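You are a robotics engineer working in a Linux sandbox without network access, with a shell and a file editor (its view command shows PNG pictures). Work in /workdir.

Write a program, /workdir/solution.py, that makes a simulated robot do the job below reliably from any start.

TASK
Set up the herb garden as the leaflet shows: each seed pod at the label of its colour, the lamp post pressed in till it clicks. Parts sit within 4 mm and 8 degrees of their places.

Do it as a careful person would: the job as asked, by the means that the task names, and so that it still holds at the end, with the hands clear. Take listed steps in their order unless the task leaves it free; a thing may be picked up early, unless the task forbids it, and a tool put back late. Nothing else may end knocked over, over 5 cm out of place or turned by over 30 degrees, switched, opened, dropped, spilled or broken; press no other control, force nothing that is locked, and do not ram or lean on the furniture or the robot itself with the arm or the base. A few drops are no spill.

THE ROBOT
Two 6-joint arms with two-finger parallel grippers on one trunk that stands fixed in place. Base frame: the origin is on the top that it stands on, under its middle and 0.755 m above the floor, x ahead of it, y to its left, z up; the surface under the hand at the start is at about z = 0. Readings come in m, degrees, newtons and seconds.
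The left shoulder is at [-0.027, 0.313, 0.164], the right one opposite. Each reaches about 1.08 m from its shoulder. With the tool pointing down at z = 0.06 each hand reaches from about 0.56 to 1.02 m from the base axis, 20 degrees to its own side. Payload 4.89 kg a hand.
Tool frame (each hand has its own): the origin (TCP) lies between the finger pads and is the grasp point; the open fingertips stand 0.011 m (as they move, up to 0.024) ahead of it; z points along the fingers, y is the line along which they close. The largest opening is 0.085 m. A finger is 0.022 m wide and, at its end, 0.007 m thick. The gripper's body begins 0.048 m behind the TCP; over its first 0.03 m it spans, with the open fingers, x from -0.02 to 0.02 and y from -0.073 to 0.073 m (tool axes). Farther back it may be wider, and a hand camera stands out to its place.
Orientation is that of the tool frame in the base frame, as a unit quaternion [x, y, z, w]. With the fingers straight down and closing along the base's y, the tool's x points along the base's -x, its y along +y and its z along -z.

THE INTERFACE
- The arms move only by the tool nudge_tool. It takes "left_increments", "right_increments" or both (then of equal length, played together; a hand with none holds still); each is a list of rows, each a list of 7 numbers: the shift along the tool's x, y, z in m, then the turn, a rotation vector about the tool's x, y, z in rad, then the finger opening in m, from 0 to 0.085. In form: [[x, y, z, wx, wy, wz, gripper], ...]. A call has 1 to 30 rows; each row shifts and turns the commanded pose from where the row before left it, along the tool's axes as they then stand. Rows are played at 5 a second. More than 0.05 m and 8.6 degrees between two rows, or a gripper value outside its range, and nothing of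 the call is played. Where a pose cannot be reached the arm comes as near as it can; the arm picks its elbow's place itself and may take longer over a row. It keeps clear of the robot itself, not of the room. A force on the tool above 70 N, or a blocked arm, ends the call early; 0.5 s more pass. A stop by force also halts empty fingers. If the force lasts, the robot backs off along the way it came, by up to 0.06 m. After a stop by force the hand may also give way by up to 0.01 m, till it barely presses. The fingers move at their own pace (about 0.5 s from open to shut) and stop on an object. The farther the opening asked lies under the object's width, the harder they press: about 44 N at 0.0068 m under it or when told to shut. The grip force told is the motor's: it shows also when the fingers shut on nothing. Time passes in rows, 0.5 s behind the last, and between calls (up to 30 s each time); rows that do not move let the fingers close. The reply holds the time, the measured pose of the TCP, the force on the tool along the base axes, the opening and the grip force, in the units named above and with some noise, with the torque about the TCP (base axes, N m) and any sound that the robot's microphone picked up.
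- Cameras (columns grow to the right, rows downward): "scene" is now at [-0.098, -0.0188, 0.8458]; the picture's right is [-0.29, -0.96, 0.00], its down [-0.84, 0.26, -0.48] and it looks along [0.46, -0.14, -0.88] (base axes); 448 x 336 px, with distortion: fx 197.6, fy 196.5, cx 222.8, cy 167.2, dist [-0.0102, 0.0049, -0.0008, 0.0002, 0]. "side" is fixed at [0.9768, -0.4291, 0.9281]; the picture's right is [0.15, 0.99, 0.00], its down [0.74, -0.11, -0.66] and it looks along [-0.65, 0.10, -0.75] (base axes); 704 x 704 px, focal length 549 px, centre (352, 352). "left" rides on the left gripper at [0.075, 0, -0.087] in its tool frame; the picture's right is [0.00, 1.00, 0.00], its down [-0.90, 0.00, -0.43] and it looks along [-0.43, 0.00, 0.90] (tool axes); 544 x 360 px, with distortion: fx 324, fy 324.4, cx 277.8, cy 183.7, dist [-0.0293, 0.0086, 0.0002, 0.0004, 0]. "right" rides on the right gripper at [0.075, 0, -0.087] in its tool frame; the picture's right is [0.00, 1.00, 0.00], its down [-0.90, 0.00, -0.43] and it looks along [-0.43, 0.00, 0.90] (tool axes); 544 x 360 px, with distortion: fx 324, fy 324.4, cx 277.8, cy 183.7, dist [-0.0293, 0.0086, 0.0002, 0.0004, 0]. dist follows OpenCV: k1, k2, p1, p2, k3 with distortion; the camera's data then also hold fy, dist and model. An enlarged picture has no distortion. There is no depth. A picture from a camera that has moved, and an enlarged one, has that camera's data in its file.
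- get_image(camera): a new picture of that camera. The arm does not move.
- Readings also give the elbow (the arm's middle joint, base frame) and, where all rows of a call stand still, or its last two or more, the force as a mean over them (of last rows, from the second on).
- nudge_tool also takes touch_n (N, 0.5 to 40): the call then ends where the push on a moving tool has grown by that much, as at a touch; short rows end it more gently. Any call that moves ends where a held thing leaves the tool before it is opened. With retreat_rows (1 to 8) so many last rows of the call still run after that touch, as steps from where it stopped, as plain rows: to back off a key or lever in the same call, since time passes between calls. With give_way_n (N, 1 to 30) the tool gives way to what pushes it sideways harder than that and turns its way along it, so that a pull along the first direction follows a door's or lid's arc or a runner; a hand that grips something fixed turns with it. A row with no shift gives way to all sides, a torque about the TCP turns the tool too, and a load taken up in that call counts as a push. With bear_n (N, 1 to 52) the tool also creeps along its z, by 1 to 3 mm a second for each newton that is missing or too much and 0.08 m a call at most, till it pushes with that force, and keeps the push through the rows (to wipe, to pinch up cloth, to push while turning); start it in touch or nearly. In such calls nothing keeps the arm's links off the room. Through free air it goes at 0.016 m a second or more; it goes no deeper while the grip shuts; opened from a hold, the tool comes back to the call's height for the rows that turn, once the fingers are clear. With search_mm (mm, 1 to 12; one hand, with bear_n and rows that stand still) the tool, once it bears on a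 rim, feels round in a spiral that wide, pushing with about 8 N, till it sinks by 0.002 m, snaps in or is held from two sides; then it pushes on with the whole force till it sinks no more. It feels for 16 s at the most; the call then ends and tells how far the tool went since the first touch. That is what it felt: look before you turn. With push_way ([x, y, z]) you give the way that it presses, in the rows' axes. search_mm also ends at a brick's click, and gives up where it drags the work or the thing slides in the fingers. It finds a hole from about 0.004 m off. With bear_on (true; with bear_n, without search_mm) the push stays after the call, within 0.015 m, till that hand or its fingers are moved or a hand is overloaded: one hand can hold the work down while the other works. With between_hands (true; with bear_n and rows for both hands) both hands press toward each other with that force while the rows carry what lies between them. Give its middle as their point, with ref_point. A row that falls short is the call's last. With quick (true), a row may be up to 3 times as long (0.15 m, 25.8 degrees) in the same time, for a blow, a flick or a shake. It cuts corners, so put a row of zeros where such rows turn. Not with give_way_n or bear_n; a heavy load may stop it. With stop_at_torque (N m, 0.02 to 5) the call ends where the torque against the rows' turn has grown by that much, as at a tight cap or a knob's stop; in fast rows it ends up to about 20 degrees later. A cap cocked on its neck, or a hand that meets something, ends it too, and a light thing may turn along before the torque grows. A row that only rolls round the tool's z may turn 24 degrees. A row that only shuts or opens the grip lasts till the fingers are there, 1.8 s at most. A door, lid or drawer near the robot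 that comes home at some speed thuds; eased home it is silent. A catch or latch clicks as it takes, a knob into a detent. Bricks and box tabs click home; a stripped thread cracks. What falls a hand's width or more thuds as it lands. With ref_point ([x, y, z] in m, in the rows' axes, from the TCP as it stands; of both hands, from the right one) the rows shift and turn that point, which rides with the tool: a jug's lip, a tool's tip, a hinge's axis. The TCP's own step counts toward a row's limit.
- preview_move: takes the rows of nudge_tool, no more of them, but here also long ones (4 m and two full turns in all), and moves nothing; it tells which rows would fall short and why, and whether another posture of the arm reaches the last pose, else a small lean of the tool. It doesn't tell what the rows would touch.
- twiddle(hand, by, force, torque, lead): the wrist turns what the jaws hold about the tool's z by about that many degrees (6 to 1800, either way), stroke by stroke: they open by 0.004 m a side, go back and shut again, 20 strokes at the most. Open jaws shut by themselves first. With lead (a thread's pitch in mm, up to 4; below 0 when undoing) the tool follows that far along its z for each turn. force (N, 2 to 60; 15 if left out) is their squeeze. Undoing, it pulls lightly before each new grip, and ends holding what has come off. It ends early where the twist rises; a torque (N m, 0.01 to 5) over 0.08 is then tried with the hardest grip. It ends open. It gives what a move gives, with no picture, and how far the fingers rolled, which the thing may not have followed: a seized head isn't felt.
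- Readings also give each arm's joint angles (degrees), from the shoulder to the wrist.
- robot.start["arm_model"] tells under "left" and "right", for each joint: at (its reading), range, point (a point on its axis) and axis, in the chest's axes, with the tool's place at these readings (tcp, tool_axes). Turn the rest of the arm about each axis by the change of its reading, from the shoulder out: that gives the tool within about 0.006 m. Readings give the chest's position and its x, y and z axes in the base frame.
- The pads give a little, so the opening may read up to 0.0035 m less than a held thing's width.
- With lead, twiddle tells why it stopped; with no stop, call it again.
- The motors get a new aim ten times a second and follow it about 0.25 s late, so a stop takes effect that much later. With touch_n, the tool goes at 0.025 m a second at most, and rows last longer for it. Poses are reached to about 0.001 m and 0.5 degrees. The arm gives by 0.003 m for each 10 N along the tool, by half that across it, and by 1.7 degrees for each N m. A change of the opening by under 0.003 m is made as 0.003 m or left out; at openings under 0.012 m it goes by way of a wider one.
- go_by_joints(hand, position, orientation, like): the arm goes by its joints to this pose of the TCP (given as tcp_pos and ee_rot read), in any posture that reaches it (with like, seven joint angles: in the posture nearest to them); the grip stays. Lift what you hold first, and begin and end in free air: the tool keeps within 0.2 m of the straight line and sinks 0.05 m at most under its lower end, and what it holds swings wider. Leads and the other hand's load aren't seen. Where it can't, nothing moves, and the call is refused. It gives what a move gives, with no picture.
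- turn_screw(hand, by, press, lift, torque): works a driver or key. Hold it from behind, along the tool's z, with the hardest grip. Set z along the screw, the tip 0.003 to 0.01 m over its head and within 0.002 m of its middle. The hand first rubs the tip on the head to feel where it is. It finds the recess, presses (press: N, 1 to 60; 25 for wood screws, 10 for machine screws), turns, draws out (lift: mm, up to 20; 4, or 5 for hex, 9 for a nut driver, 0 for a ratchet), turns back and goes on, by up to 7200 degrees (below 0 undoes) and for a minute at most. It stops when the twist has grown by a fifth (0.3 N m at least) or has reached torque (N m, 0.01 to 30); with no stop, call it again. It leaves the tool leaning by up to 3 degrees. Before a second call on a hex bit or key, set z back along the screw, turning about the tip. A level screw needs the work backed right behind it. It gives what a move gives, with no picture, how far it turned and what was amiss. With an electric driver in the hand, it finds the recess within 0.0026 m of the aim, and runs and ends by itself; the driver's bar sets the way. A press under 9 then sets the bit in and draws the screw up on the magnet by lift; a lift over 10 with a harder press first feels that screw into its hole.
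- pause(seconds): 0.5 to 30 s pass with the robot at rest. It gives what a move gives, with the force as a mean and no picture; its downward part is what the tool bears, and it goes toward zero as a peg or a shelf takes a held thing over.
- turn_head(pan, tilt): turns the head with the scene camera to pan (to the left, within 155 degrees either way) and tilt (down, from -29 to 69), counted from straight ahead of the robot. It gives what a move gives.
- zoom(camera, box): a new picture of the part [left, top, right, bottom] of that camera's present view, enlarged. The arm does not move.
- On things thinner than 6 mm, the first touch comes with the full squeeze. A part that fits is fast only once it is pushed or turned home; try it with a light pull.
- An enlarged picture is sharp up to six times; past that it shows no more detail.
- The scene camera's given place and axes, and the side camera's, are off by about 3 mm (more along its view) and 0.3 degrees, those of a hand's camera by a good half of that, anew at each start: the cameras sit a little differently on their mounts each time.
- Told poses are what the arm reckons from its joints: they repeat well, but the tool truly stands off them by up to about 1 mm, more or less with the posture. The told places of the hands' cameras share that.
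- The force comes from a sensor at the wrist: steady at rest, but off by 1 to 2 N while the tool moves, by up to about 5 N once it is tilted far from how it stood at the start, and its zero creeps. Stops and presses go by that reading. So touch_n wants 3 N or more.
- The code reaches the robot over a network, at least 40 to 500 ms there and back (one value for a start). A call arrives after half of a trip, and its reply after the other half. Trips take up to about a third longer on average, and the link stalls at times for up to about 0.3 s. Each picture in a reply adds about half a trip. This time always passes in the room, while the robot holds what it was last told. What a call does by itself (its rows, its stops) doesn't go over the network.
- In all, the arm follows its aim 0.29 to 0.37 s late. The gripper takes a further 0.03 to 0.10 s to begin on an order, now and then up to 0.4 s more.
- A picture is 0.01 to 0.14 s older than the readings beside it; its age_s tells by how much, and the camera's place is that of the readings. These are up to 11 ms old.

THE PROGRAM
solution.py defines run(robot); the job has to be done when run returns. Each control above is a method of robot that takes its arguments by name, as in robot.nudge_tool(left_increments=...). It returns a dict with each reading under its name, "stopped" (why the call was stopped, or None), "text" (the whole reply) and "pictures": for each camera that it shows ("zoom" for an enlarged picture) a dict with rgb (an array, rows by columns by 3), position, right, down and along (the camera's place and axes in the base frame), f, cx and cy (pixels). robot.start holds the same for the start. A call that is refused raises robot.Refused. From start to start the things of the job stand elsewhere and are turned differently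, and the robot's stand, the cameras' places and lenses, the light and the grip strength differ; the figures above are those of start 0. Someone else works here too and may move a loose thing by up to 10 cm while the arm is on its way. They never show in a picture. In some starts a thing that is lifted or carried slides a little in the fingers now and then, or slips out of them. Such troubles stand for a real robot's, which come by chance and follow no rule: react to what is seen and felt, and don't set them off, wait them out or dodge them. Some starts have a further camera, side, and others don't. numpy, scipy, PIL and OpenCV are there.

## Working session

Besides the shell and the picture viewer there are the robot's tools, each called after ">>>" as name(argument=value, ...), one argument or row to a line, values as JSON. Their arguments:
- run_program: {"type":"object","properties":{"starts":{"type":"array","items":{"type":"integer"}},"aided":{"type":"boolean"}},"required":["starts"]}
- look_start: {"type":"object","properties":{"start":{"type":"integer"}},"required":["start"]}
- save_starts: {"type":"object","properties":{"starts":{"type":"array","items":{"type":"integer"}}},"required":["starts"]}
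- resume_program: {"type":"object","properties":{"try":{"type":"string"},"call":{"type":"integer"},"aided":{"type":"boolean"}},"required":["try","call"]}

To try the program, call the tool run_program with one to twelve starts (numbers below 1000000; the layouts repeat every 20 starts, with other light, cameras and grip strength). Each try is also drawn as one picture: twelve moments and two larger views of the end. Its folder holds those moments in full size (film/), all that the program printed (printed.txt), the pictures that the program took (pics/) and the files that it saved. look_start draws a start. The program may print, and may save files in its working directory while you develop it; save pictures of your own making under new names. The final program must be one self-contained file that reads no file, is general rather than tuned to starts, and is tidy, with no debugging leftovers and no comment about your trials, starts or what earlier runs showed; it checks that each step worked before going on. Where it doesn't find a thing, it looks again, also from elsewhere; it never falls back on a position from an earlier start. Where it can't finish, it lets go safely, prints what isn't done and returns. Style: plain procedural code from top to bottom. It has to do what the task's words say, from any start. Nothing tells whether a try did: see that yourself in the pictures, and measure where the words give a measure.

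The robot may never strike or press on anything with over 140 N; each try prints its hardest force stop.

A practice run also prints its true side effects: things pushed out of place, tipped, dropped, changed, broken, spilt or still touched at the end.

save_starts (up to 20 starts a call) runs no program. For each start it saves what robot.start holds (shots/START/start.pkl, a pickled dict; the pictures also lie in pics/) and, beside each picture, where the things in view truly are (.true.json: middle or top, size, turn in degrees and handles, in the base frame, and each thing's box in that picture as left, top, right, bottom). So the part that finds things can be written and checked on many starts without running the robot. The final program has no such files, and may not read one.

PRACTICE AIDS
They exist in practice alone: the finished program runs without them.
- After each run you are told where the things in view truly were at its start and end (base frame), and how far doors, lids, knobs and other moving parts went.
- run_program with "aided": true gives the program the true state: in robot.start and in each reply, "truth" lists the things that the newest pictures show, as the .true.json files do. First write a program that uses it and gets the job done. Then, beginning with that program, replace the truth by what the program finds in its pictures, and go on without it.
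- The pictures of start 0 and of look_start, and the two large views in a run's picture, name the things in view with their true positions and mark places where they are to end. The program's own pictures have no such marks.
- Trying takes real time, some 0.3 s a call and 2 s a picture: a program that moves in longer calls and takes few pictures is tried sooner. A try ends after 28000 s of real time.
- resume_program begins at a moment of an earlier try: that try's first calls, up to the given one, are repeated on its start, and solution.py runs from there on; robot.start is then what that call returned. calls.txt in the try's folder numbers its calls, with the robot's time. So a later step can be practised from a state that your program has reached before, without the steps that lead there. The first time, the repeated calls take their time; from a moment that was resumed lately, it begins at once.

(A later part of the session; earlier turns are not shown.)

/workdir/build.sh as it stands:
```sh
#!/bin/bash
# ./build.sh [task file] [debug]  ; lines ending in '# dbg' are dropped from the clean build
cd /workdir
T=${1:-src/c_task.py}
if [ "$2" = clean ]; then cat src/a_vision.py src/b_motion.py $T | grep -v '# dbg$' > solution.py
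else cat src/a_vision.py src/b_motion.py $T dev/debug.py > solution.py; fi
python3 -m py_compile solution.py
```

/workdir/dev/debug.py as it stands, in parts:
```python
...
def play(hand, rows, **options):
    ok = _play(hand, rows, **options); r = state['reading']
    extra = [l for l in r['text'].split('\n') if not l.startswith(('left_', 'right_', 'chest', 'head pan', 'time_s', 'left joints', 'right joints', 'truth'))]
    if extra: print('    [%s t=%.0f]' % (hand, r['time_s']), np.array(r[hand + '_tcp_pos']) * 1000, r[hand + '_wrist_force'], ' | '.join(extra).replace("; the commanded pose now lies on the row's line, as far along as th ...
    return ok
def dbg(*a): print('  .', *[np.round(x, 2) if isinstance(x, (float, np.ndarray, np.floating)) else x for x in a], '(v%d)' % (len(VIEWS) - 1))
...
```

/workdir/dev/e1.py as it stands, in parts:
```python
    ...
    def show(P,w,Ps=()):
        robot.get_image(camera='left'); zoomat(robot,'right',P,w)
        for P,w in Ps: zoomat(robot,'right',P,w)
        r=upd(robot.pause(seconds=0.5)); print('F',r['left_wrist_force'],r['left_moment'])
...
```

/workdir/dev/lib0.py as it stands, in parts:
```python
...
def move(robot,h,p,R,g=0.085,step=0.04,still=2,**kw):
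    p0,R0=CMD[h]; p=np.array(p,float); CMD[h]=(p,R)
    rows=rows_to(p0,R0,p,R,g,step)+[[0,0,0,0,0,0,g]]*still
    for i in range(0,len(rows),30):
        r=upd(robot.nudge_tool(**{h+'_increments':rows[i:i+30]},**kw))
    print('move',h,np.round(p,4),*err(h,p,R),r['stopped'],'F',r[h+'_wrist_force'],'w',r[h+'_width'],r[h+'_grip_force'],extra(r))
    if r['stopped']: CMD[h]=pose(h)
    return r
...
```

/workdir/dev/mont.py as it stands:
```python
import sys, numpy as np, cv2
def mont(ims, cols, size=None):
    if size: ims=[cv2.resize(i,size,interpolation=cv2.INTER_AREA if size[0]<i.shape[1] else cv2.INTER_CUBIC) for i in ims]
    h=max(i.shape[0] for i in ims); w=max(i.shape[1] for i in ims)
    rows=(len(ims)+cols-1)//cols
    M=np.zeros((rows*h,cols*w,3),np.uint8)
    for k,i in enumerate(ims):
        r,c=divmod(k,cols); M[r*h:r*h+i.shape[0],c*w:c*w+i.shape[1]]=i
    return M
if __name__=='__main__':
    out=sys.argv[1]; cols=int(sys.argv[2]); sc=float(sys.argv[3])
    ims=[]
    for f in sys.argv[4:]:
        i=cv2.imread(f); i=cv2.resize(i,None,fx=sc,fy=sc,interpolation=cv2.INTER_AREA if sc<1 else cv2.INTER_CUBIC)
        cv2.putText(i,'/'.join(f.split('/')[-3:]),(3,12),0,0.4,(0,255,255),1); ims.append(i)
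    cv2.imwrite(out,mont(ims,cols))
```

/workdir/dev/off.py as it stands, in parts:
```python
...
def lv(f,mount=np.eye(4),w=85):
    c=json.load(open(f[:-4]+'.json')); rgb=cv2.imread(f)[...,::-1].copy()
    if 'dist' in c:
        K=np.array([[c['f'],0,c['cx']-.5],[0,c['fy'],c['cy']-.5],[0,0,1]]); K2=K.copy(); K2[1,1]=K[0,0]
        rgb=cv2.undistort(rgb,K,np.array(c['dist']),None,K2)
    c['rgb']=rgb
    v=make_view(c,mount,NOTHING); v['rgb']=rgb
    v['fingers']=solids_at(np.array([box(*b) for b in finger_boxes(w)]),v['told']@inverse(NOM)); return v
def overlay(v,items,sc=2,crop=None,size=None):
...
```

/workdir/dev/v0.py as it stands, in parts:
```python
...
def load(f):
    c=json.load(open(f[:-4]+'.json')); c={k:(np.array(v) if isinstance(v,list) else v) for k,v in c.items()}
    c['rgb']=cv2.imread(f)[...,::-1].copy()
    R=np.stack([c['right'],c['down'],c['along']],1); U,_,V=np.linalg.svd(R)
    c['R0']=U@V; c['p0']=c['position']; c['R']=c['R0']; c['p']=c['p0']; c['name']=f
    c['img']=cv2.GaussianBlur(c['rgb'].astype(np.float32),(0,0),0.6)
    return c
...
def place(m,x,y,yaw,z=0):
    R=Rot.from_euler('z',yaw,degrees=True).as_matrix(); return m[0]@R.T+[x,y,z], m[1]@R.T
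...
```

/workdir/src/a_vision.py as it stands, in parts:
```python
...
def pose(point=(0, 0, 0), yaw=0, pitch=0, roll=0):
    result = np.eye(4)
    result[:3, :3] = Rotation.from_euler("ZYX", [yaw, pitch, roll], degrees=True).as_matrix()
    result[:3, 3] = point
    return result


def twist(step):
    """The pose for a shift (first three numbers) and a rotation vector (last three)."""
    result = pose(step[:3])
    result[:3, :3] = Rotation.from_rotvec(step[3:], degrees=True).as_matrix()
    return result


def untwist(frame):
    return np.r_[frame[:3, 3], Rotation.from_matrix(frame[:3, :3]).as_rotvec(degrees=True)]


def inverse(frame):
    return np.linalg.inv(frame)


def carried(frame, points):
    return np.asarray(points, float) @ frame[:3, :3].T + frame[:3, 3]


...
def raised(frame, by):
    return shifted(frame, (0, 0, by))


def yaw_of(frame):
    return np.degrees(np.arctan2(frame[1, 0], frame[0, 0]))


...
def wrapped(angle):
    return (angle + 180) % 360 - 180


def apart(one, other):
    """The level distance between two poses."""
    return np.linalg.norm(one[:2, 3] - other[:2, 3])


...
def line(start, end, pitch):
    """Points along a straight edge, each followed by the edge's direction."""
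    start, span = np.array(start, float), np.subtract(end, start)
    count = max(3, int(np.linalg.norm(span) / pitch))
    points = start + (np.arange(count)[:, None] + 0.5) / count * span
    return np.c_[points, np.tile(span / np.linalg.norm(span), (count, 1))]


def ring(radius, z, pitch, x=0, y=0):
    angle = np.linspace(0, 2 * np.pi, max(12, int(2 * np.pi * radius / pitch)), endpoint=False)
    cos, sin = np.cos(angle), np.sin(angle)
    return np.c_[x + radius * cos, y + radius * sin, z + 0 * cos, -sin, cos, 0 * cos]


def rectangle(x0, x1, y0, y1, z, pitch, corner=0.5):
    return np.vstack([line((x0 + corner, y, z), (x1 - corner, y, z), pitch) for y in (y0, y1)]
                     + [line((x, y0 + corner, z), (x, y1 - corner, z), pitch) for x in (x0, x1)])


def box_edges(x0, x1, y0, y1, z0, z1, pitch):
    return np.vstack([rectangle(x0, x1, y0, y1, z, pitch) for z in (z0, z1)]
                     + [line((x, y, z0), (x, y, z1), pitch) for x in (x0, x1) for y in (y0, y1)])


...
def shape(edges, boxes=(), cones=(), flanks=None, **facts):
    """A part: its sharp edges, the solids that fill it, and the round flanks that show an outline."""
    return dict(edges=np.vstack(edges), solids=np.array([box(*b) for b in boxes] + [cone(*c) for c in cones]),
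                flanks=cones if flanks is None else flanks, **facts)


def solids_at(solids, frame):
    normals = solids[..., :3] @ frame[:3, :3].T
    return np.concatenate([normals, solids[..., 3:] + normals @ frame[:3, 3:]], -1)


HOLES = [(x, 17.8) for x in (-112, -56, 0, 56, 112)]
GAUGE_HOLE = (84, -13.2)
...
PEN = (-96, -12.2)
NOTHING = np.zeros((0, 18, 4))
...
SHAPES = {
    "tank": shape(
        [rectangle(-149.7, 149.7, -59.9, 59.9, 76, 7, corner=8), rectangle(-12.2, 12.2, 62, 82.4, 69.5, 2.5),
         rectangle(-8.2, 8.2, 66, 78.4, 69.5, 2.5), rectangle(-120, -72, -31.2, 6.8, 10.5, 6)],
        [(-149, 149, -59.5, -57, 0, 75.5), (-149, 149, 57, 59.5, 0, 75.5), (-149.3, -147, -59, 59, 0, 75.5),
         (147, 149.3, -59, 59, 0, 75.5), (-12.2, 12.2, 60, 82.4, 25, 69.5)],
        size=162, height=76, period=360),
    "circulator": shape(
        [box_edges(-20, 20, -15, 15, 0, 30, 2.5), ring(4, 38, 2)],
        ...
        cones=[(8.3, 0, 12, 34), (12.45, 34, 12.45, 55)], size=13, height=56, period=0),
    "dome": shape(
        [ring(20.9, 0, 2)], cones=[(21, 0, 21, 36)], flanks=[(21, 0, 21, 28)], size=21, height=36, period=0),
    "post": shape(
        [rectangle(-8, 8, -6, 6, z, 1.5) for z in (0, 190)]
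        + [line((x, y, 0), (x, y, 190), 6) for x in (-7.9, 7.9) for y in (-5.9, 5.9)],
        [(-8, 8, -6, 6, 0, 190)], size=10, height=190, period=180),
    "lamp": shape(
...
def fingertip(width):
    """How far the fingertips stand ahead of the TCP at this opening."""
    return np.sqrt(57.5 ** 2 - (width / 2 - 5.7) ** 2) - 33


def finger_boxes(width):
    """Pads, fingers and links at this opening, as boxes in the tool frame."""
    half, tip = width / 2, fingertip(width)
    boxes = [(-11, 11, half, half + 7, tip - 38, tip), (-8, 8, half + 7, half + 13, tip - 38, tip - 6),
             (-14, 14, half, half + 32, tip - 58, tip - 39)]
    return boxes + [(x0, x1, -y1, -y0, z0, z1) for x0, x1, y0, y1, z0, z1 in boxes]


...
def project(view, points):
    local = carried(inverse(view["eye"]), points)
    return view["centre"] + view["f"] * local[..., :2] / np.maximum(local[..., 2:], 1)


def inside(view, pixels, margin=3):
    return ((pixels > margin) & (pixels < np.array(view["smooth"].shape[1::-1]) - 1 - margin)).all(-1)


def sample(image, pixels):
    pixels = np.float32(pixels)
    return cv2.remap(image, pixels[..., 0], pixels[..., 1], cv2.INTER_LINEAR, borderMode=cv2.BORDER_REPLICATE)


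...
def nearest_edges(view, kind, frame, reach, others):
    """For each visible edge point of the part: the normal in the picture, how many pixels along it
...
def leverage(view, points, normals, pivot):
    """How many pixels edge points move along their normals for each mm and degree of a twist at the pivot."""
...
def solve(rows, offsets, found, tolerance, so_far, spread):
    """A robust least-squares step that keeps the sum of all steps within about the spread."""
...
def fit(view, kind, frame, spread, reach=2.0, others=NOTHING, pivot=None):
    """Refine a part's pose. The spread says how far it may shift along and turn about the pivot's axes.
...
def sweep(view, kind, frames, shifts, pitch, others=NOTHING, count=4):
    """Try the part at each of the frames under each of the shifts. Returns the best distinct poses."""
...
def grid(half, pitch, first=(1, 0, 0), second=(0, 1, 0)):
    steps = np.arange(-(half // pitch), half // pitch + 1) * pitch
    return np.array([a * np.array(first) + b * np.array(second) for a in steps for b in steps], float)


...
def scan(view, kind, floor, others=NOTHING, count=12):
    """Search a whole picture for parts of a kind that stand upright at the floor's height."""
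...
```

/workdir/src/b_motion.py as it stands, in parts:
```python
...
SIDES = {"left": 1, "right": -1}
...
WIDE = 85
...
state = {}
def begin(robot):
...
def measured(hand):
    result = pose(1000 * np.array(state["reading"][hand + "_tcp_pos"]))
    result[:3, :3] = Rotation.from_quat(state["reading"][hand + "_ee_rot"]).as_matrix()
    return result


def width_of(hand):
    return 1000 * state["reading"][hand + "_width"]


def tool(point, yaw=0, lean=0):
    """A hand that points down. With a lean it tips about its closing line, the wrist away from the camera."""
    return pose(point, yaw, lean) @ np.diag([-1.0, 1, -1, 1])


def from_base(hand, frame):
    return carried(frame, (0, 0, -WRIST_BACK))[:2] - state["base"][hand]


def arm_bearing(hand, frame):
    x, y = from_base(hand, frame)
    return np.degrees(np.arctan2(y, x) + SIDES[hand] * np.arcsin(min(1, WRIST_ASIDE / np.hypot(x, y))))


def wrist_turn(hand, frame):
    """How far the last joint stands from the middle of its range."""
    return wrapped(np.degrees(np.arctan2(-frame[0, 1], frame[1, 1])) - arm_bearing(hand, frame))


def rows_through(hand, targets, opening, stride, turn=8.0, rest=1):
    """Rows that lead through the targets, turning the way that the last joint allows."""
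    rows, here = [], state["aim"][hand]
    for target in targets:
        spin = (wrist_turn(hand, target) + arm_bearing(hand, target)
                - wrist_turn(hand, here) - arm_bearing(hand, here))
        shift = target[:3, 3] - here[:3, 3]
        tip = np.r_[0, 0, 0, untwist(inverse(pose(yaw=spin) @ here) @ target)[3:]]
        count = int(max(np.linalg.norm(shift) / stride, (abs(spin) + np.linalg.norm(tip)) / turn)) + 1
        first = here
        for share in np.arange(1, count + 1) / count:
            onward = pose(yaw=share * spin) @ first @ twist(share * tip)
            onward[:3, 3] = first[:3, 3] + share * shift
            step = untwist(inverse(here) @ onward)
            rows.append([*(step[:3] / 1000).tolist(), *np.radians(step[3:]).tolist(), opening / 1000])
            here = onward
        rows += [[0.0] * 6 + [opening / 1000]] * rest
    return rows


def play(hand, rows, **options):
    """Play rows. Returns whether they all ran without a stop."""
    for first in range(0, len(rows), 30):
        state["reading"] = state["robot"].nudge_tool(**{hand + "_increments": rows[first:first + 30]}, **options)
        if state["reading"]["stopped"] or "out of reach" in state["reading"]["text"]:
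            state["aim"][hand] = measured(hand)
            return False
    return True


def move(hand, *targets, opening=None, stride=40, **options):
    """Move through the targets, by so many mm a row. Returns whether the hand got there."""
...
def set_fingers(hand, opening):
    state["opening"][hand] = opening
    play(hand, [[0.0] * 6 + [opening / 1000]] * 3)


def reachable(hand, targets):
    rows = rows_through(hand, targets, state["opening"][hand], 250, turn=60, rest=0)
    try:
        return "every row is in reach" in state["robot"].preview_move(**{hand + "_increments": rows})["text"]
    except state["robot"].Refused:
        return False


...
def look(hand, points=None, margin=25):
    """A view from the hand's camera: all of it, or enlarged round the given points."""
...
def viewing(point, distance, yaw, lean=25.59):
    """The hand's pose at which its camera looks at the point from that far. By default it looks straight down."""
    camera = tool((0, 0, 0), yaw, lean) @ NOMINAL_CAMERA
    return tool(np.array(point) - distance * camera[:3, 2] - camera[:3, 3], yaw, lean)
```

View /workdir/tmp/a.png

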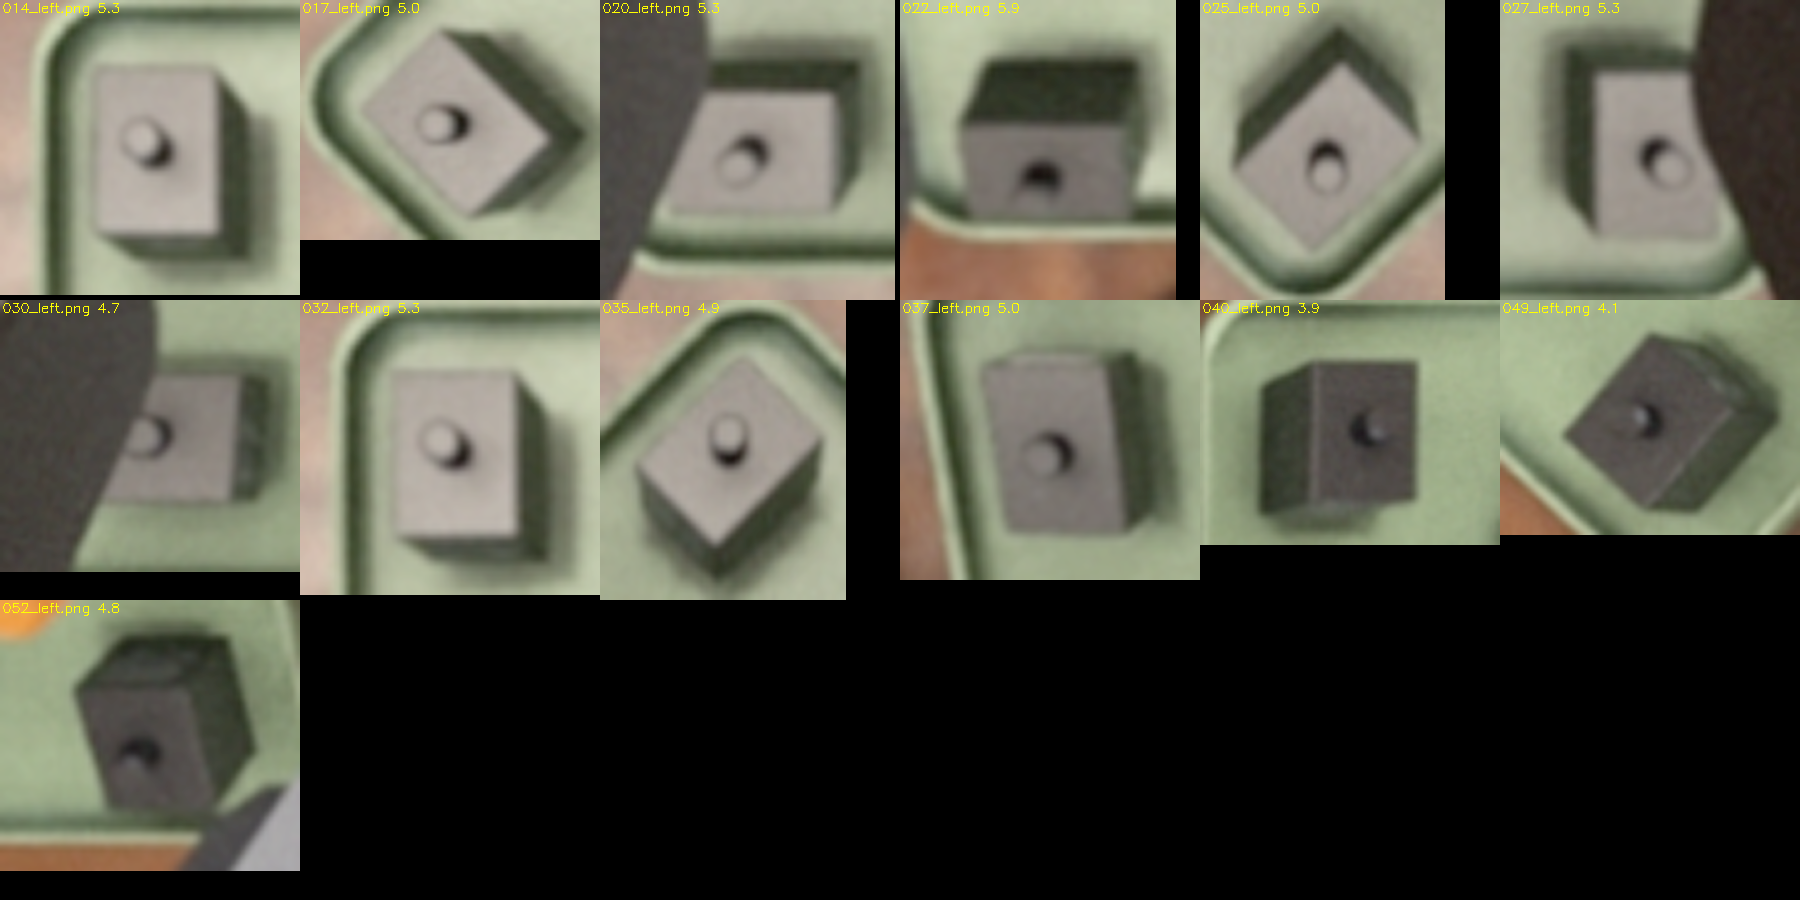

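```bash
cd /workdir && python3 - <<'EOF'
s=open('src/a_vision.py').read()
s=s.replace('''    "dome": shape(
        [ring(20.9, 0, 2)], cones=[(21, 0, 21, 36)], flanks=[(21, 0, 21, 28)], size=21, height=36, period=0),''',
'''    "dome": shape(
        [ring(17.6, 30, 2), ring(21.2, 0.5, 5)], cones=[(21, 0, 17.6, 30), (17.6, 30, 6, 36)], flanks=[],
        size=21, height=36, period=0),
    "socket": shape(
        [rectangle(-12.2, 12.2, -10.2, 10.2, 69.5, 1.5), rectangle(-8.2, 8.2, -6.2, 6.2, 69.5, 1.5)],
        [(-12.2, 12.2, -10.2, 10.2, 25, 69.5)], size=16, height=70, period=180),''')
open('src/a_vision.py','w').write(s)

s=open('src/b_motion.py').read()
old=s[s.index('def rows_through'):s.index('def play(')]
new='''def rows_through(hand, targets, opening, stride, turn=8.0, rest=1):
    """Rows that lead through the targets: round the arm's base, and turning the way that the last joint allows."""
    rows, here = [], state["aim"][hand]
    for target in targets:
        first, path = here, []
        spin = (wrist_turn(hand, target) + arm_bearing(hand, target)
                - wrist_turn(hand, first) - arm_bearing(hand, first))
        tip = np.r_[0, 0, 0, untwist(inverse(pose(yaw=spin) @ first) @ target)[3:]]
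        near, far = (complex(*from_base(hand, frame)) for frame in (first, target))
        for count in itertools.count(1):
            path = [first]
            for share in np.arange(1, count + 1) / count:
                onward = pose(yaw=share * spin) @ first @ twist(share * tip)
                wrist = near * (far / near) ** share
                onward[:2, 3] += (wrist.real, wrist.imag) - from_base(hand, onward)
                onward[2, 3] = first[2, 3] + share * (target[2, 3] - first[2, 3])
                path.append(onward)
            steps = np.array([untwist(inverse(one) @ other) for one, other in zip(path, path[1:])])
            if (np.linalg.norm(steps.reshape(-1, 2, 3), axis=2) <= (stride, turn)).all() and abs(spin) <= count * turn:
                break
        rows += np.c_[steps[:, :3] / 1000, np.radians(steps[:, 3:]), np.full(count, opening / 1000)].tolist()
        rows += [[0.0] * 6 + [opening / 1000]] * rest
        here = target
    return rows


'''
s=s.replace(old,new)
s=s.replace("rows = rows_through(hand, targets, state[\"opening\"][hand], 250, turn=60, rest=0)","rows = rows_through(hand, targets, state[\"opening\"][hand], 130, turn=45, rest=0)")
open('src/b_motion.py','w').write(s)
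EOF
cat > src/c_task.py <<'EOF'


def in_reach(hand, frame):
    return 255 < np.linalg.norm(from_base(hand, frame)) < 800 and abs(wrist_turn(hand, frame)) < 165


def turn_between(hand, one, other):
    return abs(wrist_turn(hand, one) + arm_bearing(hand, one) - wrist_turn(hand, other) - arm_bearing(hand, other))


def way_over(start, end, height):
    """The poses of a way that rises to the height, crosses and comes down."""
    if apart(start, end) < 12 and np.linalg.norm(untwist(inverse(start) @ end)[3:]) < 10:
        return [end]
    return ([raised(start, height - start[2, 3])] * bool(start[2, 3] < height - 1)
            + [raised(end, height - end[2, 3])] * bool(end[2, 3] < height - 1) + [end])


def travel(hand, end, height, opening=None):
    return move(hand, *way_over(state["aim"][hand], end, height), opening=opening)


def park(hand):
    x, y = state["base"][hand] + ((270, 140) if hand == "left" else (140, -500))
    travel(hand, tool((x, y, 350)), 330)


def stand_over(hand, point, distance, yaws, lean=25.59):
    """Bring the camera to look at the point, with the first of these turns of the hand that the arm reaches."""
    for slant in (lean, lean + 12, lean - 12):
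        for yaw in yaws:
            target = viewing(point, distance, yaw, slant)
            way = way_over(state["aim"][hand], target, 260)
            if in_reach(hand, target) and reachable(hand, way) and move(hand, *way):
                return True
    return False


def near_turns(hand, yaw=None):
    """Turns of the hand all round, beginning with the given or the present one."""
    if yaw is None:
        yaw = np.degrees(np.arctan2(-state["aim"][hand][0, 1], state["aim"][hand][1, 1]))
    return [yaw + step for step in sorted(range(-150, 181, 30), key=abs)]


# ---------------------------------------------------------------- finding things

TRAY = 6
DECK = 70
CLEAR = 0.5
FACES = {"basket": np.vstack([ring(16, 47, 8), ring(12, 25, 8)]), "pod": ring(8, 56, 3), "gauge": ring(4, 65, 2),
         "dome": ring(9, 34, 3), "circulator": ring(10, 30, 4), "post": ring(3, 190, 2), "tank": ring(20, 4, 9),
         "deck": line((-120, -15, 11), (60, -15, 11), 20), "lamp": line((-120, -55, 31), (120, -55, 31), 20)}


def colours(view, frame, points):
    """Hue, saturation and brightness at points of a part."""
    pixels = project(view, carried(frame, points[:, :3]))
    return cv2.cvtColor(sample(view["smooth"], pixels[None]), cv2.COLOR_RGB2HSV)[0]


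def hue_of(shades):
    """The hue of the stronger colours among these."""
    return np.degrees(np.angle((shades[:, 1] ** 3 * np.exp(1j * np.radians(shades[:, 0]))).sum()))


def looks_like(view, kind, frame):
    shades = colours(view, frame, FACES[kind])
    hue, (saturation, value) = hue_of(shades), np.median(shades[:, 1:], axis=0)
    if kind == "basket":
        return np.percentile(shades[:, 2], 25) < 90
    if kind == "pod":
        return saturation > 0.18 and value > 90 and colours(view, frame, ring(1.5, 56, 1))[:, 2].mean() < 0.85 * value
    if kind == "gauge":
        return abs(hue - 27) < 18 and saturation > 0.3 and value > 150
    if kind == "circulator":
        return value < 175 and not (55 < hue < 170 and saturation > 0.15)
    return saturation < 0.3 and value > 90


def solids_of(parts):
    return np.concatenate([NOTHING] + [solids_at(SHAPES[part["kind"]]["solids"], part["frame"]) for part in parts])


def clearance(points, solids):
    """How near the points come to the solids."""
    if len(solids) == 0:
        return np.inf
    return ((points @ solids[..., :3].reshape(-1, 3).T).reshape(len(points), *solids.shape[:2])
            - solids[..., 3]).max(2).min()


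def assembly():
    """The tank and all that is in place."""
    parts = [dict(kind="tank", frame=state["tank"])] if "tank" in state else []
    return parts + [dict(kind=kind, frame=state[base] @ offset) for kind, base, offset in state["placed"].values()]


def corners(kind, frame, margin=0):
    size = SHAPES[kind]["size"] + margin
    return carried(frame, list(itertools.product((-size, size), (-size, size), (0, SHAPES[kind]["height"]))))


def parts_in(view, kinds):
    """The loose parts of these kinds that a picture shows."""
    found = []
    for kind in kinds:
        for frame, quality in scan(view, kind, TRAY, solids_of(found + assembly())):
            body = carried(frame, FACES[kind][:, :3]) - (0, 0, 1)
            rivals = [part for part in found if part["kind"] == kind and apart(part["frame"], frame) < 1.5 * SHAPES[kind]["size"]]
            if (quality > LEAST[kind] and not rivals and inside(view, project(view, body)).all()
                    and looks_like(view, kind, frame) and clearance(body, solids_of(found + assembly())) > 0):
                found.append(dict(kind=kind, frame=frame, hue=hue_of(colours(view, frame, FACES[kind]))))
                dbg('seen', kind, frame[:3, 3], yaw_of(frame), quality, found[-1]['hue']) if state.get('talk') else 0  # dbg
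    return found


LEAST = {"tank": 0.7, "deck": 0.68, "lamp": 0.7, "post": 0.4, "gauge": 0.42, "circulator": 0.42, "basket": 0.48,
         "pod": 0.48, "dome": 0.45}
KINDS = {"left": ("deck", "lamp", "post", "gauge", "circulator"), "right": ("basket", "pod", "dome")}


def spot(view, kind, guess, slack, others, rise=1.0):
    """Find a part within so many mm of where it is expected."""
    part = SHAPES[kind]
    pitch = max(1.0, slack / 12)
    turn = np.degrees(1.5 * pitch / part["size"])
    yaws = np.arange(-3, 4) * turn if part["period"] else [0]
    rough = sweep(view, kind, [guess @ pose(yaw=yaw) for yaw in yaws], grid(slack, pitch), pitch, others, 3)
    fits = [fit(view, kind, frame, (20, 20, rise, 0.1, 0.1, 20), 1.5 * pitch, others) for frame in rough + [guess]]
    return max(fits, key=lambda hit: hit[1])


def find_tank(hand):
    """Search the table for the tank."""
    for x, y in ((330, -100), (330, 100), (330, -300), (450, -100), (220, -100)):
        if stand_over(hand, (x, y, 0), 470, near_turns(hand, 0)):
            hits = scan(look(hand), "tank", 0)
            if hits and hits[0][1] > LEAST["tank"]:
                state["tank"] = hits[0][0]
                return
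    raise RuntimeError("the tank was not found")


def calibrate(hand):
    """Work out how the camera sits on the hand, from views of the tank or its deck from several sides."""
    kind = "deck" if "deck" in state else "tank"
    bearing = arm_bearing(hand, tool(state[kind][:3, 3]))
    others = solids_of([part for part in assembly() if part["kind"] not in ("tank", "deck")])
    sights = []
    for turn, lean, distance, aside in ((0, 25, 400, 40), (-100, 8, 300, -30), (20, 0, 300, 0), (110, 30, 300, 30)):
        middle = carried(state[kind], (aside, 0, SHAPES[kind]["height"]))
        if stand_over(hand, middle, distance, near_turns(hand, bearing + turn), lean):
            view = look(hand)
            frame, quality = spot(view, kind, state[kind], 8, others, 3)
            frame, quality = fit(view, kind, frame, (5, 5, 5, 0.5, 0.5, 2), 1.0, others)
            dbg('cal view', untwist(inverse(state[kind]) @ frame), quality)  # dbg
            if quality > 0.55:
                points, normals, offsets, found, _ = nearest_edges(view, kind, frame, 0.7, others)
                sights.append((view, carried(inverse(frame), points), normals, found,
                               (project(view, points) * normals).sum(1) + offsets))
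    if len(sights) < 3:
        return False
    spread, total = np.array([2, 2, 2, 0.25, 0.25, 0.25, 20, 20, 0.5, 0.05, 0.05, 10]), np.zeros(12)
    pivot, frame = pose(state[kind][:3, 3]), state[kind]
    for tolerance in (5, 2, 1, 0.5, 0.3):
        rows, offsets = [], []
        for view, model, normals, _, seen in sights:
            view["eye"], points = view["told"] @ twist(total[:6]), carried(frame, model)
            rows.append(np.c_[-leverage(view, points, normals, view["eye"]), leverage(view, points, normals, pivot)])
            offsets.append(seen - (project(view, points) * normals).sum(1))
        offsets, found = np.concatenate(offsets), np.concatenate([sight[3] for sight in sights])
        total += solve(np.vstack(rows), offsets, found, tolerance, total, spread)
        frame = pivot @ twist(total[6:]) @ inverse(pivot) @ state[kind]
    dbg('cal', hand, total, np.median(abs(offsets[found])))  # dbg
    if np.median(abs(offsets[found])) > 0.5:
        return False
    state["mount"][hand], state[kind] = twist(total[:6]), frame
    return True


def survey(hand, kind, hue=None):
    """Look over the loose parts, from more places if need be, and return one of this kind (and hue)."""
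    x, y = state["store"][hand]
    side = SIDES[hand]
    for dx, dy, yaw in ((0, 0, 0), (0, -120 * side, 90), (0, 120 * side, -90), (120, 0, 0), (-120, 0, 0)):
        if stand_over(hand, (x + dx, y + dy, 0), 450, near_turns(hand, yaw)):
            state["loose"][hand] = parts_in(look(hand), [k for k in KINDS[hand] if k not in state["placed"]])
            fitting = [part for part in state["loose"][hand] if part["kind"] == kind
                       and (hue is None or abs(wrapped(part["hue"] - hue)) < 24)]
            if fitting:
                return max(fitting, key=lambda part: part["frame"][0, 3])
    return None


# ---------------------------------------------------------------- taking and placing

# Where the fingertips reach down to, the width there, the play to each side, the squeeze, and the hand's turns.
ALL_ROUND = range(0, 360, 15)
GRIPS = {
    "circulator": dict(tips=(0, 0, 30.8), width=8.8, play=6, squeeze=9, yaws=ALL_ROUND),
    "deck": dict(tips=(0, -46, 12.5), width=18, play=7, squeeze=18, yaws=(0, 180)),
    "gauge": dict(tips=(0, 0, 50), width=18.4, play=7, squeeze=7, yaws=ALL_ROUND),
    "basket": dict(tips=(0, 0, 37.8), width=34.8, play=5, squeeze=5, yaws=ALL_ROUND),
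    "pod": dict(tips=(0, 0, 46), width=24.9, play=6, squeeze=4, yaws=ALL_ROUND),
    "dome": dict(tips=(0, 0, 10), width=40, play=5, squeeze=4, yaws=ALL_ROUND),
    "post": dict(tips=(0, 0, 158), width=12, play=9, squeeze=12, yaws=(0, 180)),
    "lamp": dict(tips=(0, -8, 16), width=22.7, play=7, squeeze=22, yaws=(90, 270)),
}


def grip_on(kind, yaw, lean):
    """The hand's pose in the part's frame. A leaning hand takes the part nearer to its pads' lower corner."""
    aside = min(4, lean / 5)
    point = np.add(GRIPS[kind]["tips"], (0, 0, (11 - aside) * np.sin(np.radians(lean))))
    return tool(point, yaw, lean) @ pose((aside, 0, -fingertip(GRIPS[kind]["width"])))


def hand_points(opening):
    boxes = [(b, 4) for b in finger_boxes(opening)] + [((-38, 38, -65, 65, -150, -48), 12),
                                                      ((45, 105, -30, 30, -120, -70), 12)]
    return np.vstack([box_edges(*b, pitch)[:, :3] for b, pitch in boxes])


def room_for(frame, points, solids):
    """How near a hand at this pose comes to the things about it."""
    near = solids[(solids[..., :3] @ frame[:3, 3] - solids[..., 3]).max(1) < 130]
    return min(clearance(carried(frame, points), near), 8)


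def carry_height(kind, grip):
    tallest = max(part["frame"][2, 3] + SHAPES[part["kind"]]["height"] for part in assembly())
    return (215 if kind in KINDS["left"] else tallest + 20) + grip[2, 3]


def plan(hand, part, goal):
    """Choose the grip on the part and the hand's pose at the goal: in reach, with room and with little turning."""
    kind, grips = part["kind"], GRIPS[part["kind"]]
    points = hand_points(grips["width"] + 2 * grips["play"])
    points = points[points[:, 2] < fingertip(grips["width"]) - 2]
    solids = solids_of([other for other in state["loose"][hand] + assembly() if other is not part])
    period = SHAPES[kind]["period"]
    options = []
    for lean in (0, 10, 20, 30):
        ends = []
        for frame in (part["frame"], goal):
            hands = {yaw: frame @ grip_on(kind, yaw, lean) for yaw in grips["yaws"]}
            ends.append({yaw: (at, room_for(at, points, solids)) for yaw, at in hands.items() if in_reach(hand, at)})
        for (yaw, (pick, room)), (other_yaw, (put, other_room)) in itertools.product(*(e.items() for e in ends)):
            if yaw == other_yaw or kind == "post" or period == 0:
                turning = turn_between(hand, state["aim"][hand], pick) + turn_between(hand, pick, put)
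                cost = turning / 120 + lean / 8 - min(room, other_room) - 0.3 * (room + other_room)
                options.append((cost, grip_on(kind, yaw, lean), pick, put, lean, room, other_room))
    for _, grip, pick, put, *info in sorted(options, key=lambda option: option[0])[:40]:
        height = carry_height(kind, grip)
        if reachable(hand, way_over(state["aim"][hand], pick, height) + way_over(pick, put, height)):
            dbg('plan', kind, 'at', part['frame'][:3, 3], 'lean, room', np.array(info), 'turns', wrist_turn(hand, pick), wrist_turn(hand, put))  # dbg
            return grip, put @ inverse(grip)
        dbg('unreachable', pick[:3, 3], put[:3, 3], info)  # dbg
    return None, None


def holding(hand, kind):
    return state["reading"][hand + "_grip_force"] > 4 and abs(width_of(hand) - GRIPS[kind]["width"] + 1) < 4


def take(hand, part, goal):
    """Grasp a part. Returns its pose in the hand and its pose at the goal, or None."""
    kind, grips = part["kind"], GRIPS[part["kind"]]
    opening = grips["width"] + 2 * grips["play"]
    hover = SHAPES[kind]["height"] - grips["tips"][2] + 30
    others = solids_of([other for other in state["loose"][hand] + assembly() if other is not part])
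    grip, goal = plan(hand, part, goal)
    if grip is None:
        return None
    travel(hand, raised(part["frame"] @ grip, hover), carry_height(kind, grip), opening + 20)
    view = look(hand, corners(kind, part["frame"], 8))
    frame, quality = spot(view, kind, part["frame"], 8, others, 3)
    dbg('hover', kind, frame[:3, 3], 'moved', untwist(inverse(part['frame']) @ frame), quality)  # dbg
    if quality < 0.45 or not looks_like(view, kind, frame):
        return None
    pick = frame @ grip
    move(hand, raised(pick, hover - 20), opening=opening)
    if not move(hand, pick, stride=5, touch_n=6):
        move(hand, raised(pick, hover))
        return None
    set_fingers(hand, max(0, grips["width"] - grips["squeeze"]))
    dbg('grip', width_of(hand), state['reading'][hand + '_grip_force'], untwist(inverse(pick) @ measured(hand)), state['reading'][hand + '_wrist_force'])  # dbg
    if not holding(hand, kind):
        set_fingers(hand, opening)
        move(hand, raised(pick, hover))
        return None
    held = inverse(measured(hand)) @ frame
    held[1, 3] -= carried(held, grips["tips"])[1]
    move(hand, raised(pick, 20), stride=8)
    return held, goal


def held_pose(hand, view, kind, held):
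    """Where the part sits in the hand, as the picture shows it."""
    at = measured(hand)
    pads = at @ pose((0, 0, fingertip(width_of(hand)) - 8))
    frame, quality = fit(view, kind, at @ held, (2, 0.3, 1, 0.5, 3, 2), 2.0, pivot=pads)
    dbg('in hand', untwist(inverse(pads) @ frame @ inverse(at @ held) @ pads), quality)  # dbg
    return inverse(at) @ frame, quality


def put(hand, kind, held, goal, base, entry):
    """Bring the held part over its place, correct by sight and lower it in. Returns how high it stays."""
    offset = inverse(state[base]) @ goal
    travel(hand, raised(goal, entry + 12) @ inverse(held), carry_height(kind, inverse(held)))
    for _ in range(2):
        if not holding(hand, kind):
            return None
        view = look(hand)
        held, quality = held_pose(hand, view, kind, held)
        others = solids_of([dict(kind=kind, frame=measured(hand) @ held)]
                           + [part for part in assembly() if part["kind"] not in ("tank", base)])
        frame, quality = fit(view, base, state[base], (1, 1, 0.3, 0.05, 0.05, 0.4), 1.5, others)
        dbg('base', base, untwist(inverse(state[base]) @ frame), quality)  # dbg
        goal = (frame if quality > 0.5 and kind != "deck" else state[base]) @ offset
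        if SHAPES[kind]["period"] == 0:
            goal = pose(goal[:3, 3], yaw_of(measured(hand) @ held))
        lag = state["aim"][hand] @ inverse(measured(hand))
        dbg('off by', untwist(inverse(goal) @ measured(hand) @ held), 'lag', untwist(inverse(measured(hand)) @ state['aim'][hand]))  # dbg
        move(hand, raised(goal, entry + 4) @ inverse(held), stride=10)
    down = move(hand, raised(goal, entry - 4) @ inverse(held), stride=1.5, touch_n=4)
    if down and entry > 12:
        down = move(hand, raised(goal, 3) @ inverse(held), stride=5, touch_n=5)
    if down:
        move(hand, raised(goal, -2) @ inverse(held), stride=1.2, touch_n=3)
    dbg('down', untwist(inverse(goal) @ measured(hand) @ held), state['reading'][hand + '_wrist_force'])  # dbg
    return (measured(hand) @ held)[2, 3] - goal[2, 3]


def let_go(hand, kind):
    set_fingers(hand, GRIPS[kind]["width"] + 2 * GRIPS[kind]["play"])
    move(hand, raised(state["aim"][hand], SHAPES[kind]["height"] - GRIPS[kind]["tips"][2] + 30), stride=15)


def install(hand, name, kind, base, offset, entry, hue=None):
    print(name)
    part = survey(hand, kind, hue)
    if part is None:
        raise RuntimeError(f"the {name} was not found")
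    if kind == "circulator" and abs(yaw_of(part["frame"])) > 90:
        part["frame"] = part["frame"] @ pose(yaw=180)
    taken = take(hand, part, state[base] @ offset)
    if taken is None:
        raise RuntimeError(f"the {name} could not be taken")
    height = put(hand, kind, *taken, base, entry)
    if height is None or height > 4:
        raise RuntimeError(f"the {name} did not go in")
    let_go(hand, kind)
    move(hand, raised(state["aim"][hand], 40), opening=WIDE)
    view = look(hand)
    frame, quality = spot(view, kind, state[base] @ offset, 5, solids_of(assembly()), 3)
    dbg('check', untwist(inverse(state[base] @ offset) @ frame), quality)  # dbg
    state["placed"][name] = kind, base, offset
    if kind == "deck":
        state["deck"] = frame
        state["placed"][name] = kind, "deck", pose()


def run(robot):
    begin(robot)
    state.update(loose={hand: [] for hand in SIDES}, store={"left": (375, 150), "right": (390, -465)})
    park("right")
    find_tank("left")
    calibrate("left")
    state['talk'] = True  # dbg
    install("left", "circulator", "circulator", "tank", pose((*PEN, 4)), 6.5)
    state['talk'] = False  # dbg
    install("left", "deck", "deck", "tank", pose((0, 0, DECK)), 6)
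    install("left", "gauge", "gauge", "deck", pose((*GAUGE_HOLE, 11 - 48)), 48)
    park("left")
    calibrate("right")
    state['talk'] = True  # dbg
    install("right", "basket 1", "basket", "deck", pose((*HOLES[0], 11 - 34)), 34)
    state['talk'] = False  # dbg
    install("right", "pod 1", "pod", "deck", pose((*HOLES[0], 11 - 32)), 45, 115)
    install("right", "dome 1", "dome", "deck", pose((*HOLES[0], 14)), 21)
EOF
./build.sh
```

```text
(no output)
```

>>> run_program(
  starts=[0],
)

```text
start 0: the program crashed; ended at 48 s after 27 calls; force stops 0; side effects: none; picture: runs/008_start0/film.png
truly, at the start (base frame, m): herb garden tank middle [0.334, -0.156, 0.038], turned -88.0 degrees; water circulator middle [0.25, 0.067, 0.025], turned 0.0 degrees; planting deck middle [0.375, 0.231, 0.019], turned -180.0 degrees; water gauge middle [0.315, 0.067, 0.039], turned -90.0 degrees; net basket middle [0.247, -0.38, 0.03], turned -90.0 degrees; sprouting dome middle [0.247, -0.55, 0.024], turned -90.0 degrees; net basket middle [0.311, -0.38, 0.03], turned -90.0 degrees; sprouting dome middle [0.311, -0.55, 0.024], turned -90.0 degrees; net basket middle [0.375, -0.38, 0.03], turned -90.0 degrees; sprouting dome middle [0.375, -0.55, 0.024], turned -90.0 degrees; net basket middle [0.439, -0.38, 0.03], turned -90.0 degrees; sprouting dome middle [0.439, -0.55, 0.024], turned -90.0 degrees; net basket middle [0.503, -0.38, 0.03], turned -90.0 degrees; sprouting dome middle [0.503, -0.55, 0.024], turned -90.0 degrees; green seed pod middle [0.439, -0.465, 0.034], turned -90.0 degrees; yellow seed pod middle [0.247, -0.465, 0.034], turned -90.0 degrees
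truly, at the end (base frame, m): herb garden tank middle [0.334, -0.156, 0.038], turned -88.0 degrees; water circulator middle [0.25, 0.067, 0.025], turned 0.0 degrees; planting deck middle [0.375, 0.231, 0.019], turned -180.0 degrees; water gauge middle [0.315, 0.067, 0.039], turned -90.0 degrees; net basket middle [0.247, -0.38, 0.03], turned -90.0 degrees; sprouting dome middle [0.247, -0.55, 0.024], turned -90.0 degrees; net basket middle [0.311, -0.38, 0.03], turned -90.0 degrees; sprouting dome middle [0.311, -0.55, 0.024], turned -90.0 degrees; net basket middle [0.375, -0.38, 0.03], turned -90.0 degrees; sprouting dome middle [0.375, -0.55, 0.024], turned -90.0 degrees; net basket middle [0.439, -0.38, 0.03], turned -90.0 degrees; sprouting dome middle [0.439, -0.55, 0.024], turned -90.0 degrees; net basket middle [0.503, -0.38, 0.03], turned -90.0 degrees; sprouting dome middle [0.503, -0.55, 0.024], turned -90.0 degrees; green seed pod middle [0.439, -0.465, 0.034], turned -90.0 degrees; yellow seed pod middle [0.247, -0.465, 0.034], turned -90.0 degrees
  . cal view [ 0.55  0.96  0.62  0.04  0.26 -0.02] 0.84 (v1)
  . cal view [ 4.59  2.75 -0.54  0.09 -0.43  1.44] 0.67 (v2)
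  . cal view [ 1.19  0.76 -0.01 -0.22  0.06 -0.03] 0.69 (v3)
  . cal view [ 1.88 -1.83 -0.43 -0.09  0.1  -0.08] 0.88 (v4)
  . cal left [-1.2   1.1   0.07  0.09 -0.15  0.17  0.48 -2.88 -0.06  0.01  0.01 -0.15] 0.28 (v4)
circulator
  . seen deck [376.56 230.93   5.9 ] 179.62 0.81 25.62 (v5)
  . seen lamp [375.77  87.57   5.63] 179.61 0.98 38.95 (v5)
  . seen post [384.41 -48.45   6.09] 161.07 0.5 33.35 (v5)
  . seen gauge [315.62  67.52   5.93] -0.0 0.59 26.51 (v5)
  . seen deck [377.18 231.38   5.51] 179.76 0.98 24.61 (v6)
  . seen lamp [376.62  87.15   6.21] 179.64 0.89 36.92 (v6)
  . seen post [388.21 -91.06   6.04] 0.51 0.6 35.22 (v6)
  . seen post [387.96 -74.38   6.08] 1.1 0.59 23.74 (v6)
  . seen gauge [315.78  67.85   5.92] -0.0 0.77 26.67 (v6)
  . seen circulator [252.52  68.04   6.01] -0.74 0.65 30.76 (v6)
  . seen circulator [319.57  19.43   5.95] -0.03 0.54 25.05 (v6)
  . plan circulator at [319.57  19.43   5.95] lean, room [0 8 8] turns 130.7 49.85 (v6)
  . hover circulator [329.21  22.35  16.37] moved [ 9.64  2.93 10.42  0.01  0.    1.4 ] 0.27 (v7)
END cpu 18 views 8
Traceback (most recent call last):
  File "solution.py", line 915, in run
    try: _run(robot)
         ~~~~^^^^^^^
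  File "solution.py", line 882, in run
    install("left", "circulator", "circulator", "tank", pose((*PEN, 4)), 6.5)
    ~~~~~~~^^^^^^^^^^^^^^^^^^^^^^^^^^^^^^^^^^^^^^^^^^^^^^^^^^^^^^^^^^^^^^^^^^
  File "solution.py", line 860, in install
    raise RuntimeError(f"the {name} could not be taken")
RuntimeError: the circulator could not be taken
```

```bash
cd /workdir/dev && cat >> off.py <<'EOF'
def load_run(d):
    """views and fits of a run"""
    d=glob.glob('/workdir/runs/'+d+'*')[-1] if not d.startswith('/') else d
    V,L=pickle.load(open(d+'/log.pkl','rb')); fs=sorted(glob.glob(d+'/pics/*zoom.png'))
    def view(i):
        v=lv(fs[i+len(fs)-len(V)],V[i]['mount']); v['fingers']=V[i]['fingers']; v['reading']=V[i]['reading']; v['file']=fs[i+len(fs)-len(V)]; return v
    return view,V,L
EOF
cat > show.py <<'EOF'
# show.py RUN views(comma) [cols] [scale] [raw] : last/best fit of each kind in each view
from off import *
view,V,L=load_run(sys.argv[1]); ims=[]; sc=float(sys.argv[4]) if len(sys.argv)>4 else 1.2
for i in map(int,sys.argv[2].split(',')):
    v=view(i); best={}
    for e in L:
        if e['view']==i and (e['kind'] not in best or e['q']>=best[e['kind']]['q']-0.03): best[e['kind']]=e
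    im=overlay(v,[] if len(sys.argv)>5 else [(k,e['result'],'%s%.2f'%(k[:2],e['q']),e['others']) for k,e in best.items()],sc=sc); cv2.putText(im,'v%d t%.0f'%(i%len(V),v['reading']['time_s']),(2,14),0,0.5,(0,255,255),1); ims.append(im)
cv2.imwrite('/workdir/tmp/a.png',mont(ims,int(sys.argv[3]) if len(sys.argv)>3 else 3))
EOF
python3 show.py 008_start0 1,2,3,4,5,6; python3 -c "
import numpy as np; print(np.load('/workdir/tmp/cal0.npy').round(2))"
```

```text
[[-0.92  0.78 -0.88  0.1  -0.19 -0.06]
 [-0.62 -0.22  3.21 -0.08  0.13 -0.51]]
```

View /workdir/tmp/a.png

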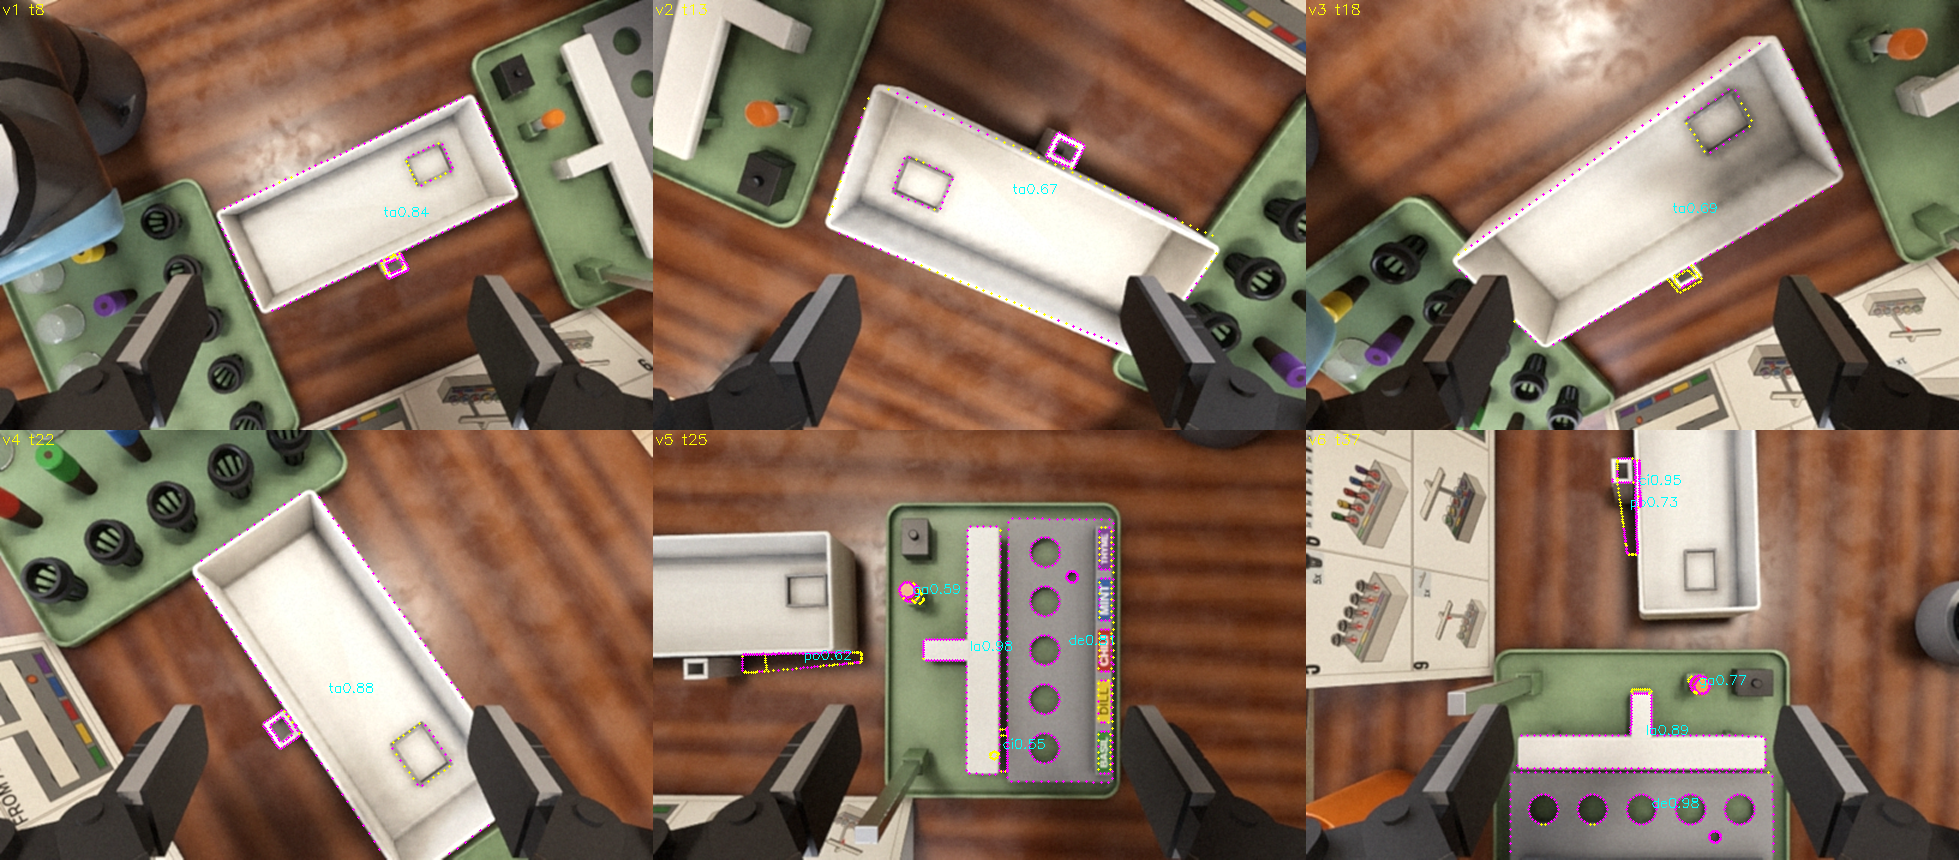

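```bash
cd /workdir/dev && cat > t5.py <<'EOF'
from off import *
cal=np.load('/workdir/tmp/cal0.npy')
view,V,L=load_run('008_start0'); ims=[]
T=pose((322,-156.4,0),-88)
for i in (1,2,3,4):
    v=view(i); v['eye']=v['told']@twist(cal[0])
    T2,q=fit(v,'tank',T,(2,2,.3,.05,.05,1),1.5); print(untwist(T2),q)
    if i==1: T=T2
    if i in(2,3): ims.append(overlay(v,[('tank',T)],sc=4,crop=30,size=1700))
cv2.imwrite('/workdir/tmp/a.png',mont(ims,1))
EOF
python3 t5.py
```

```text
[ 322.5  -156.84    0.17    0.      0.    -88.34] 0.8548387096774194
[ 322.3  -156.56    0.33    0.      0.01  -88.34] 0.6306818181818182
[ 322.37 -156.72    0.14   -0.01    0.01  -88.41] 0.6804733727810651
[ 322.49 -156.94    0.1     0.      0.    -88.35] 0.8727272727272727
```

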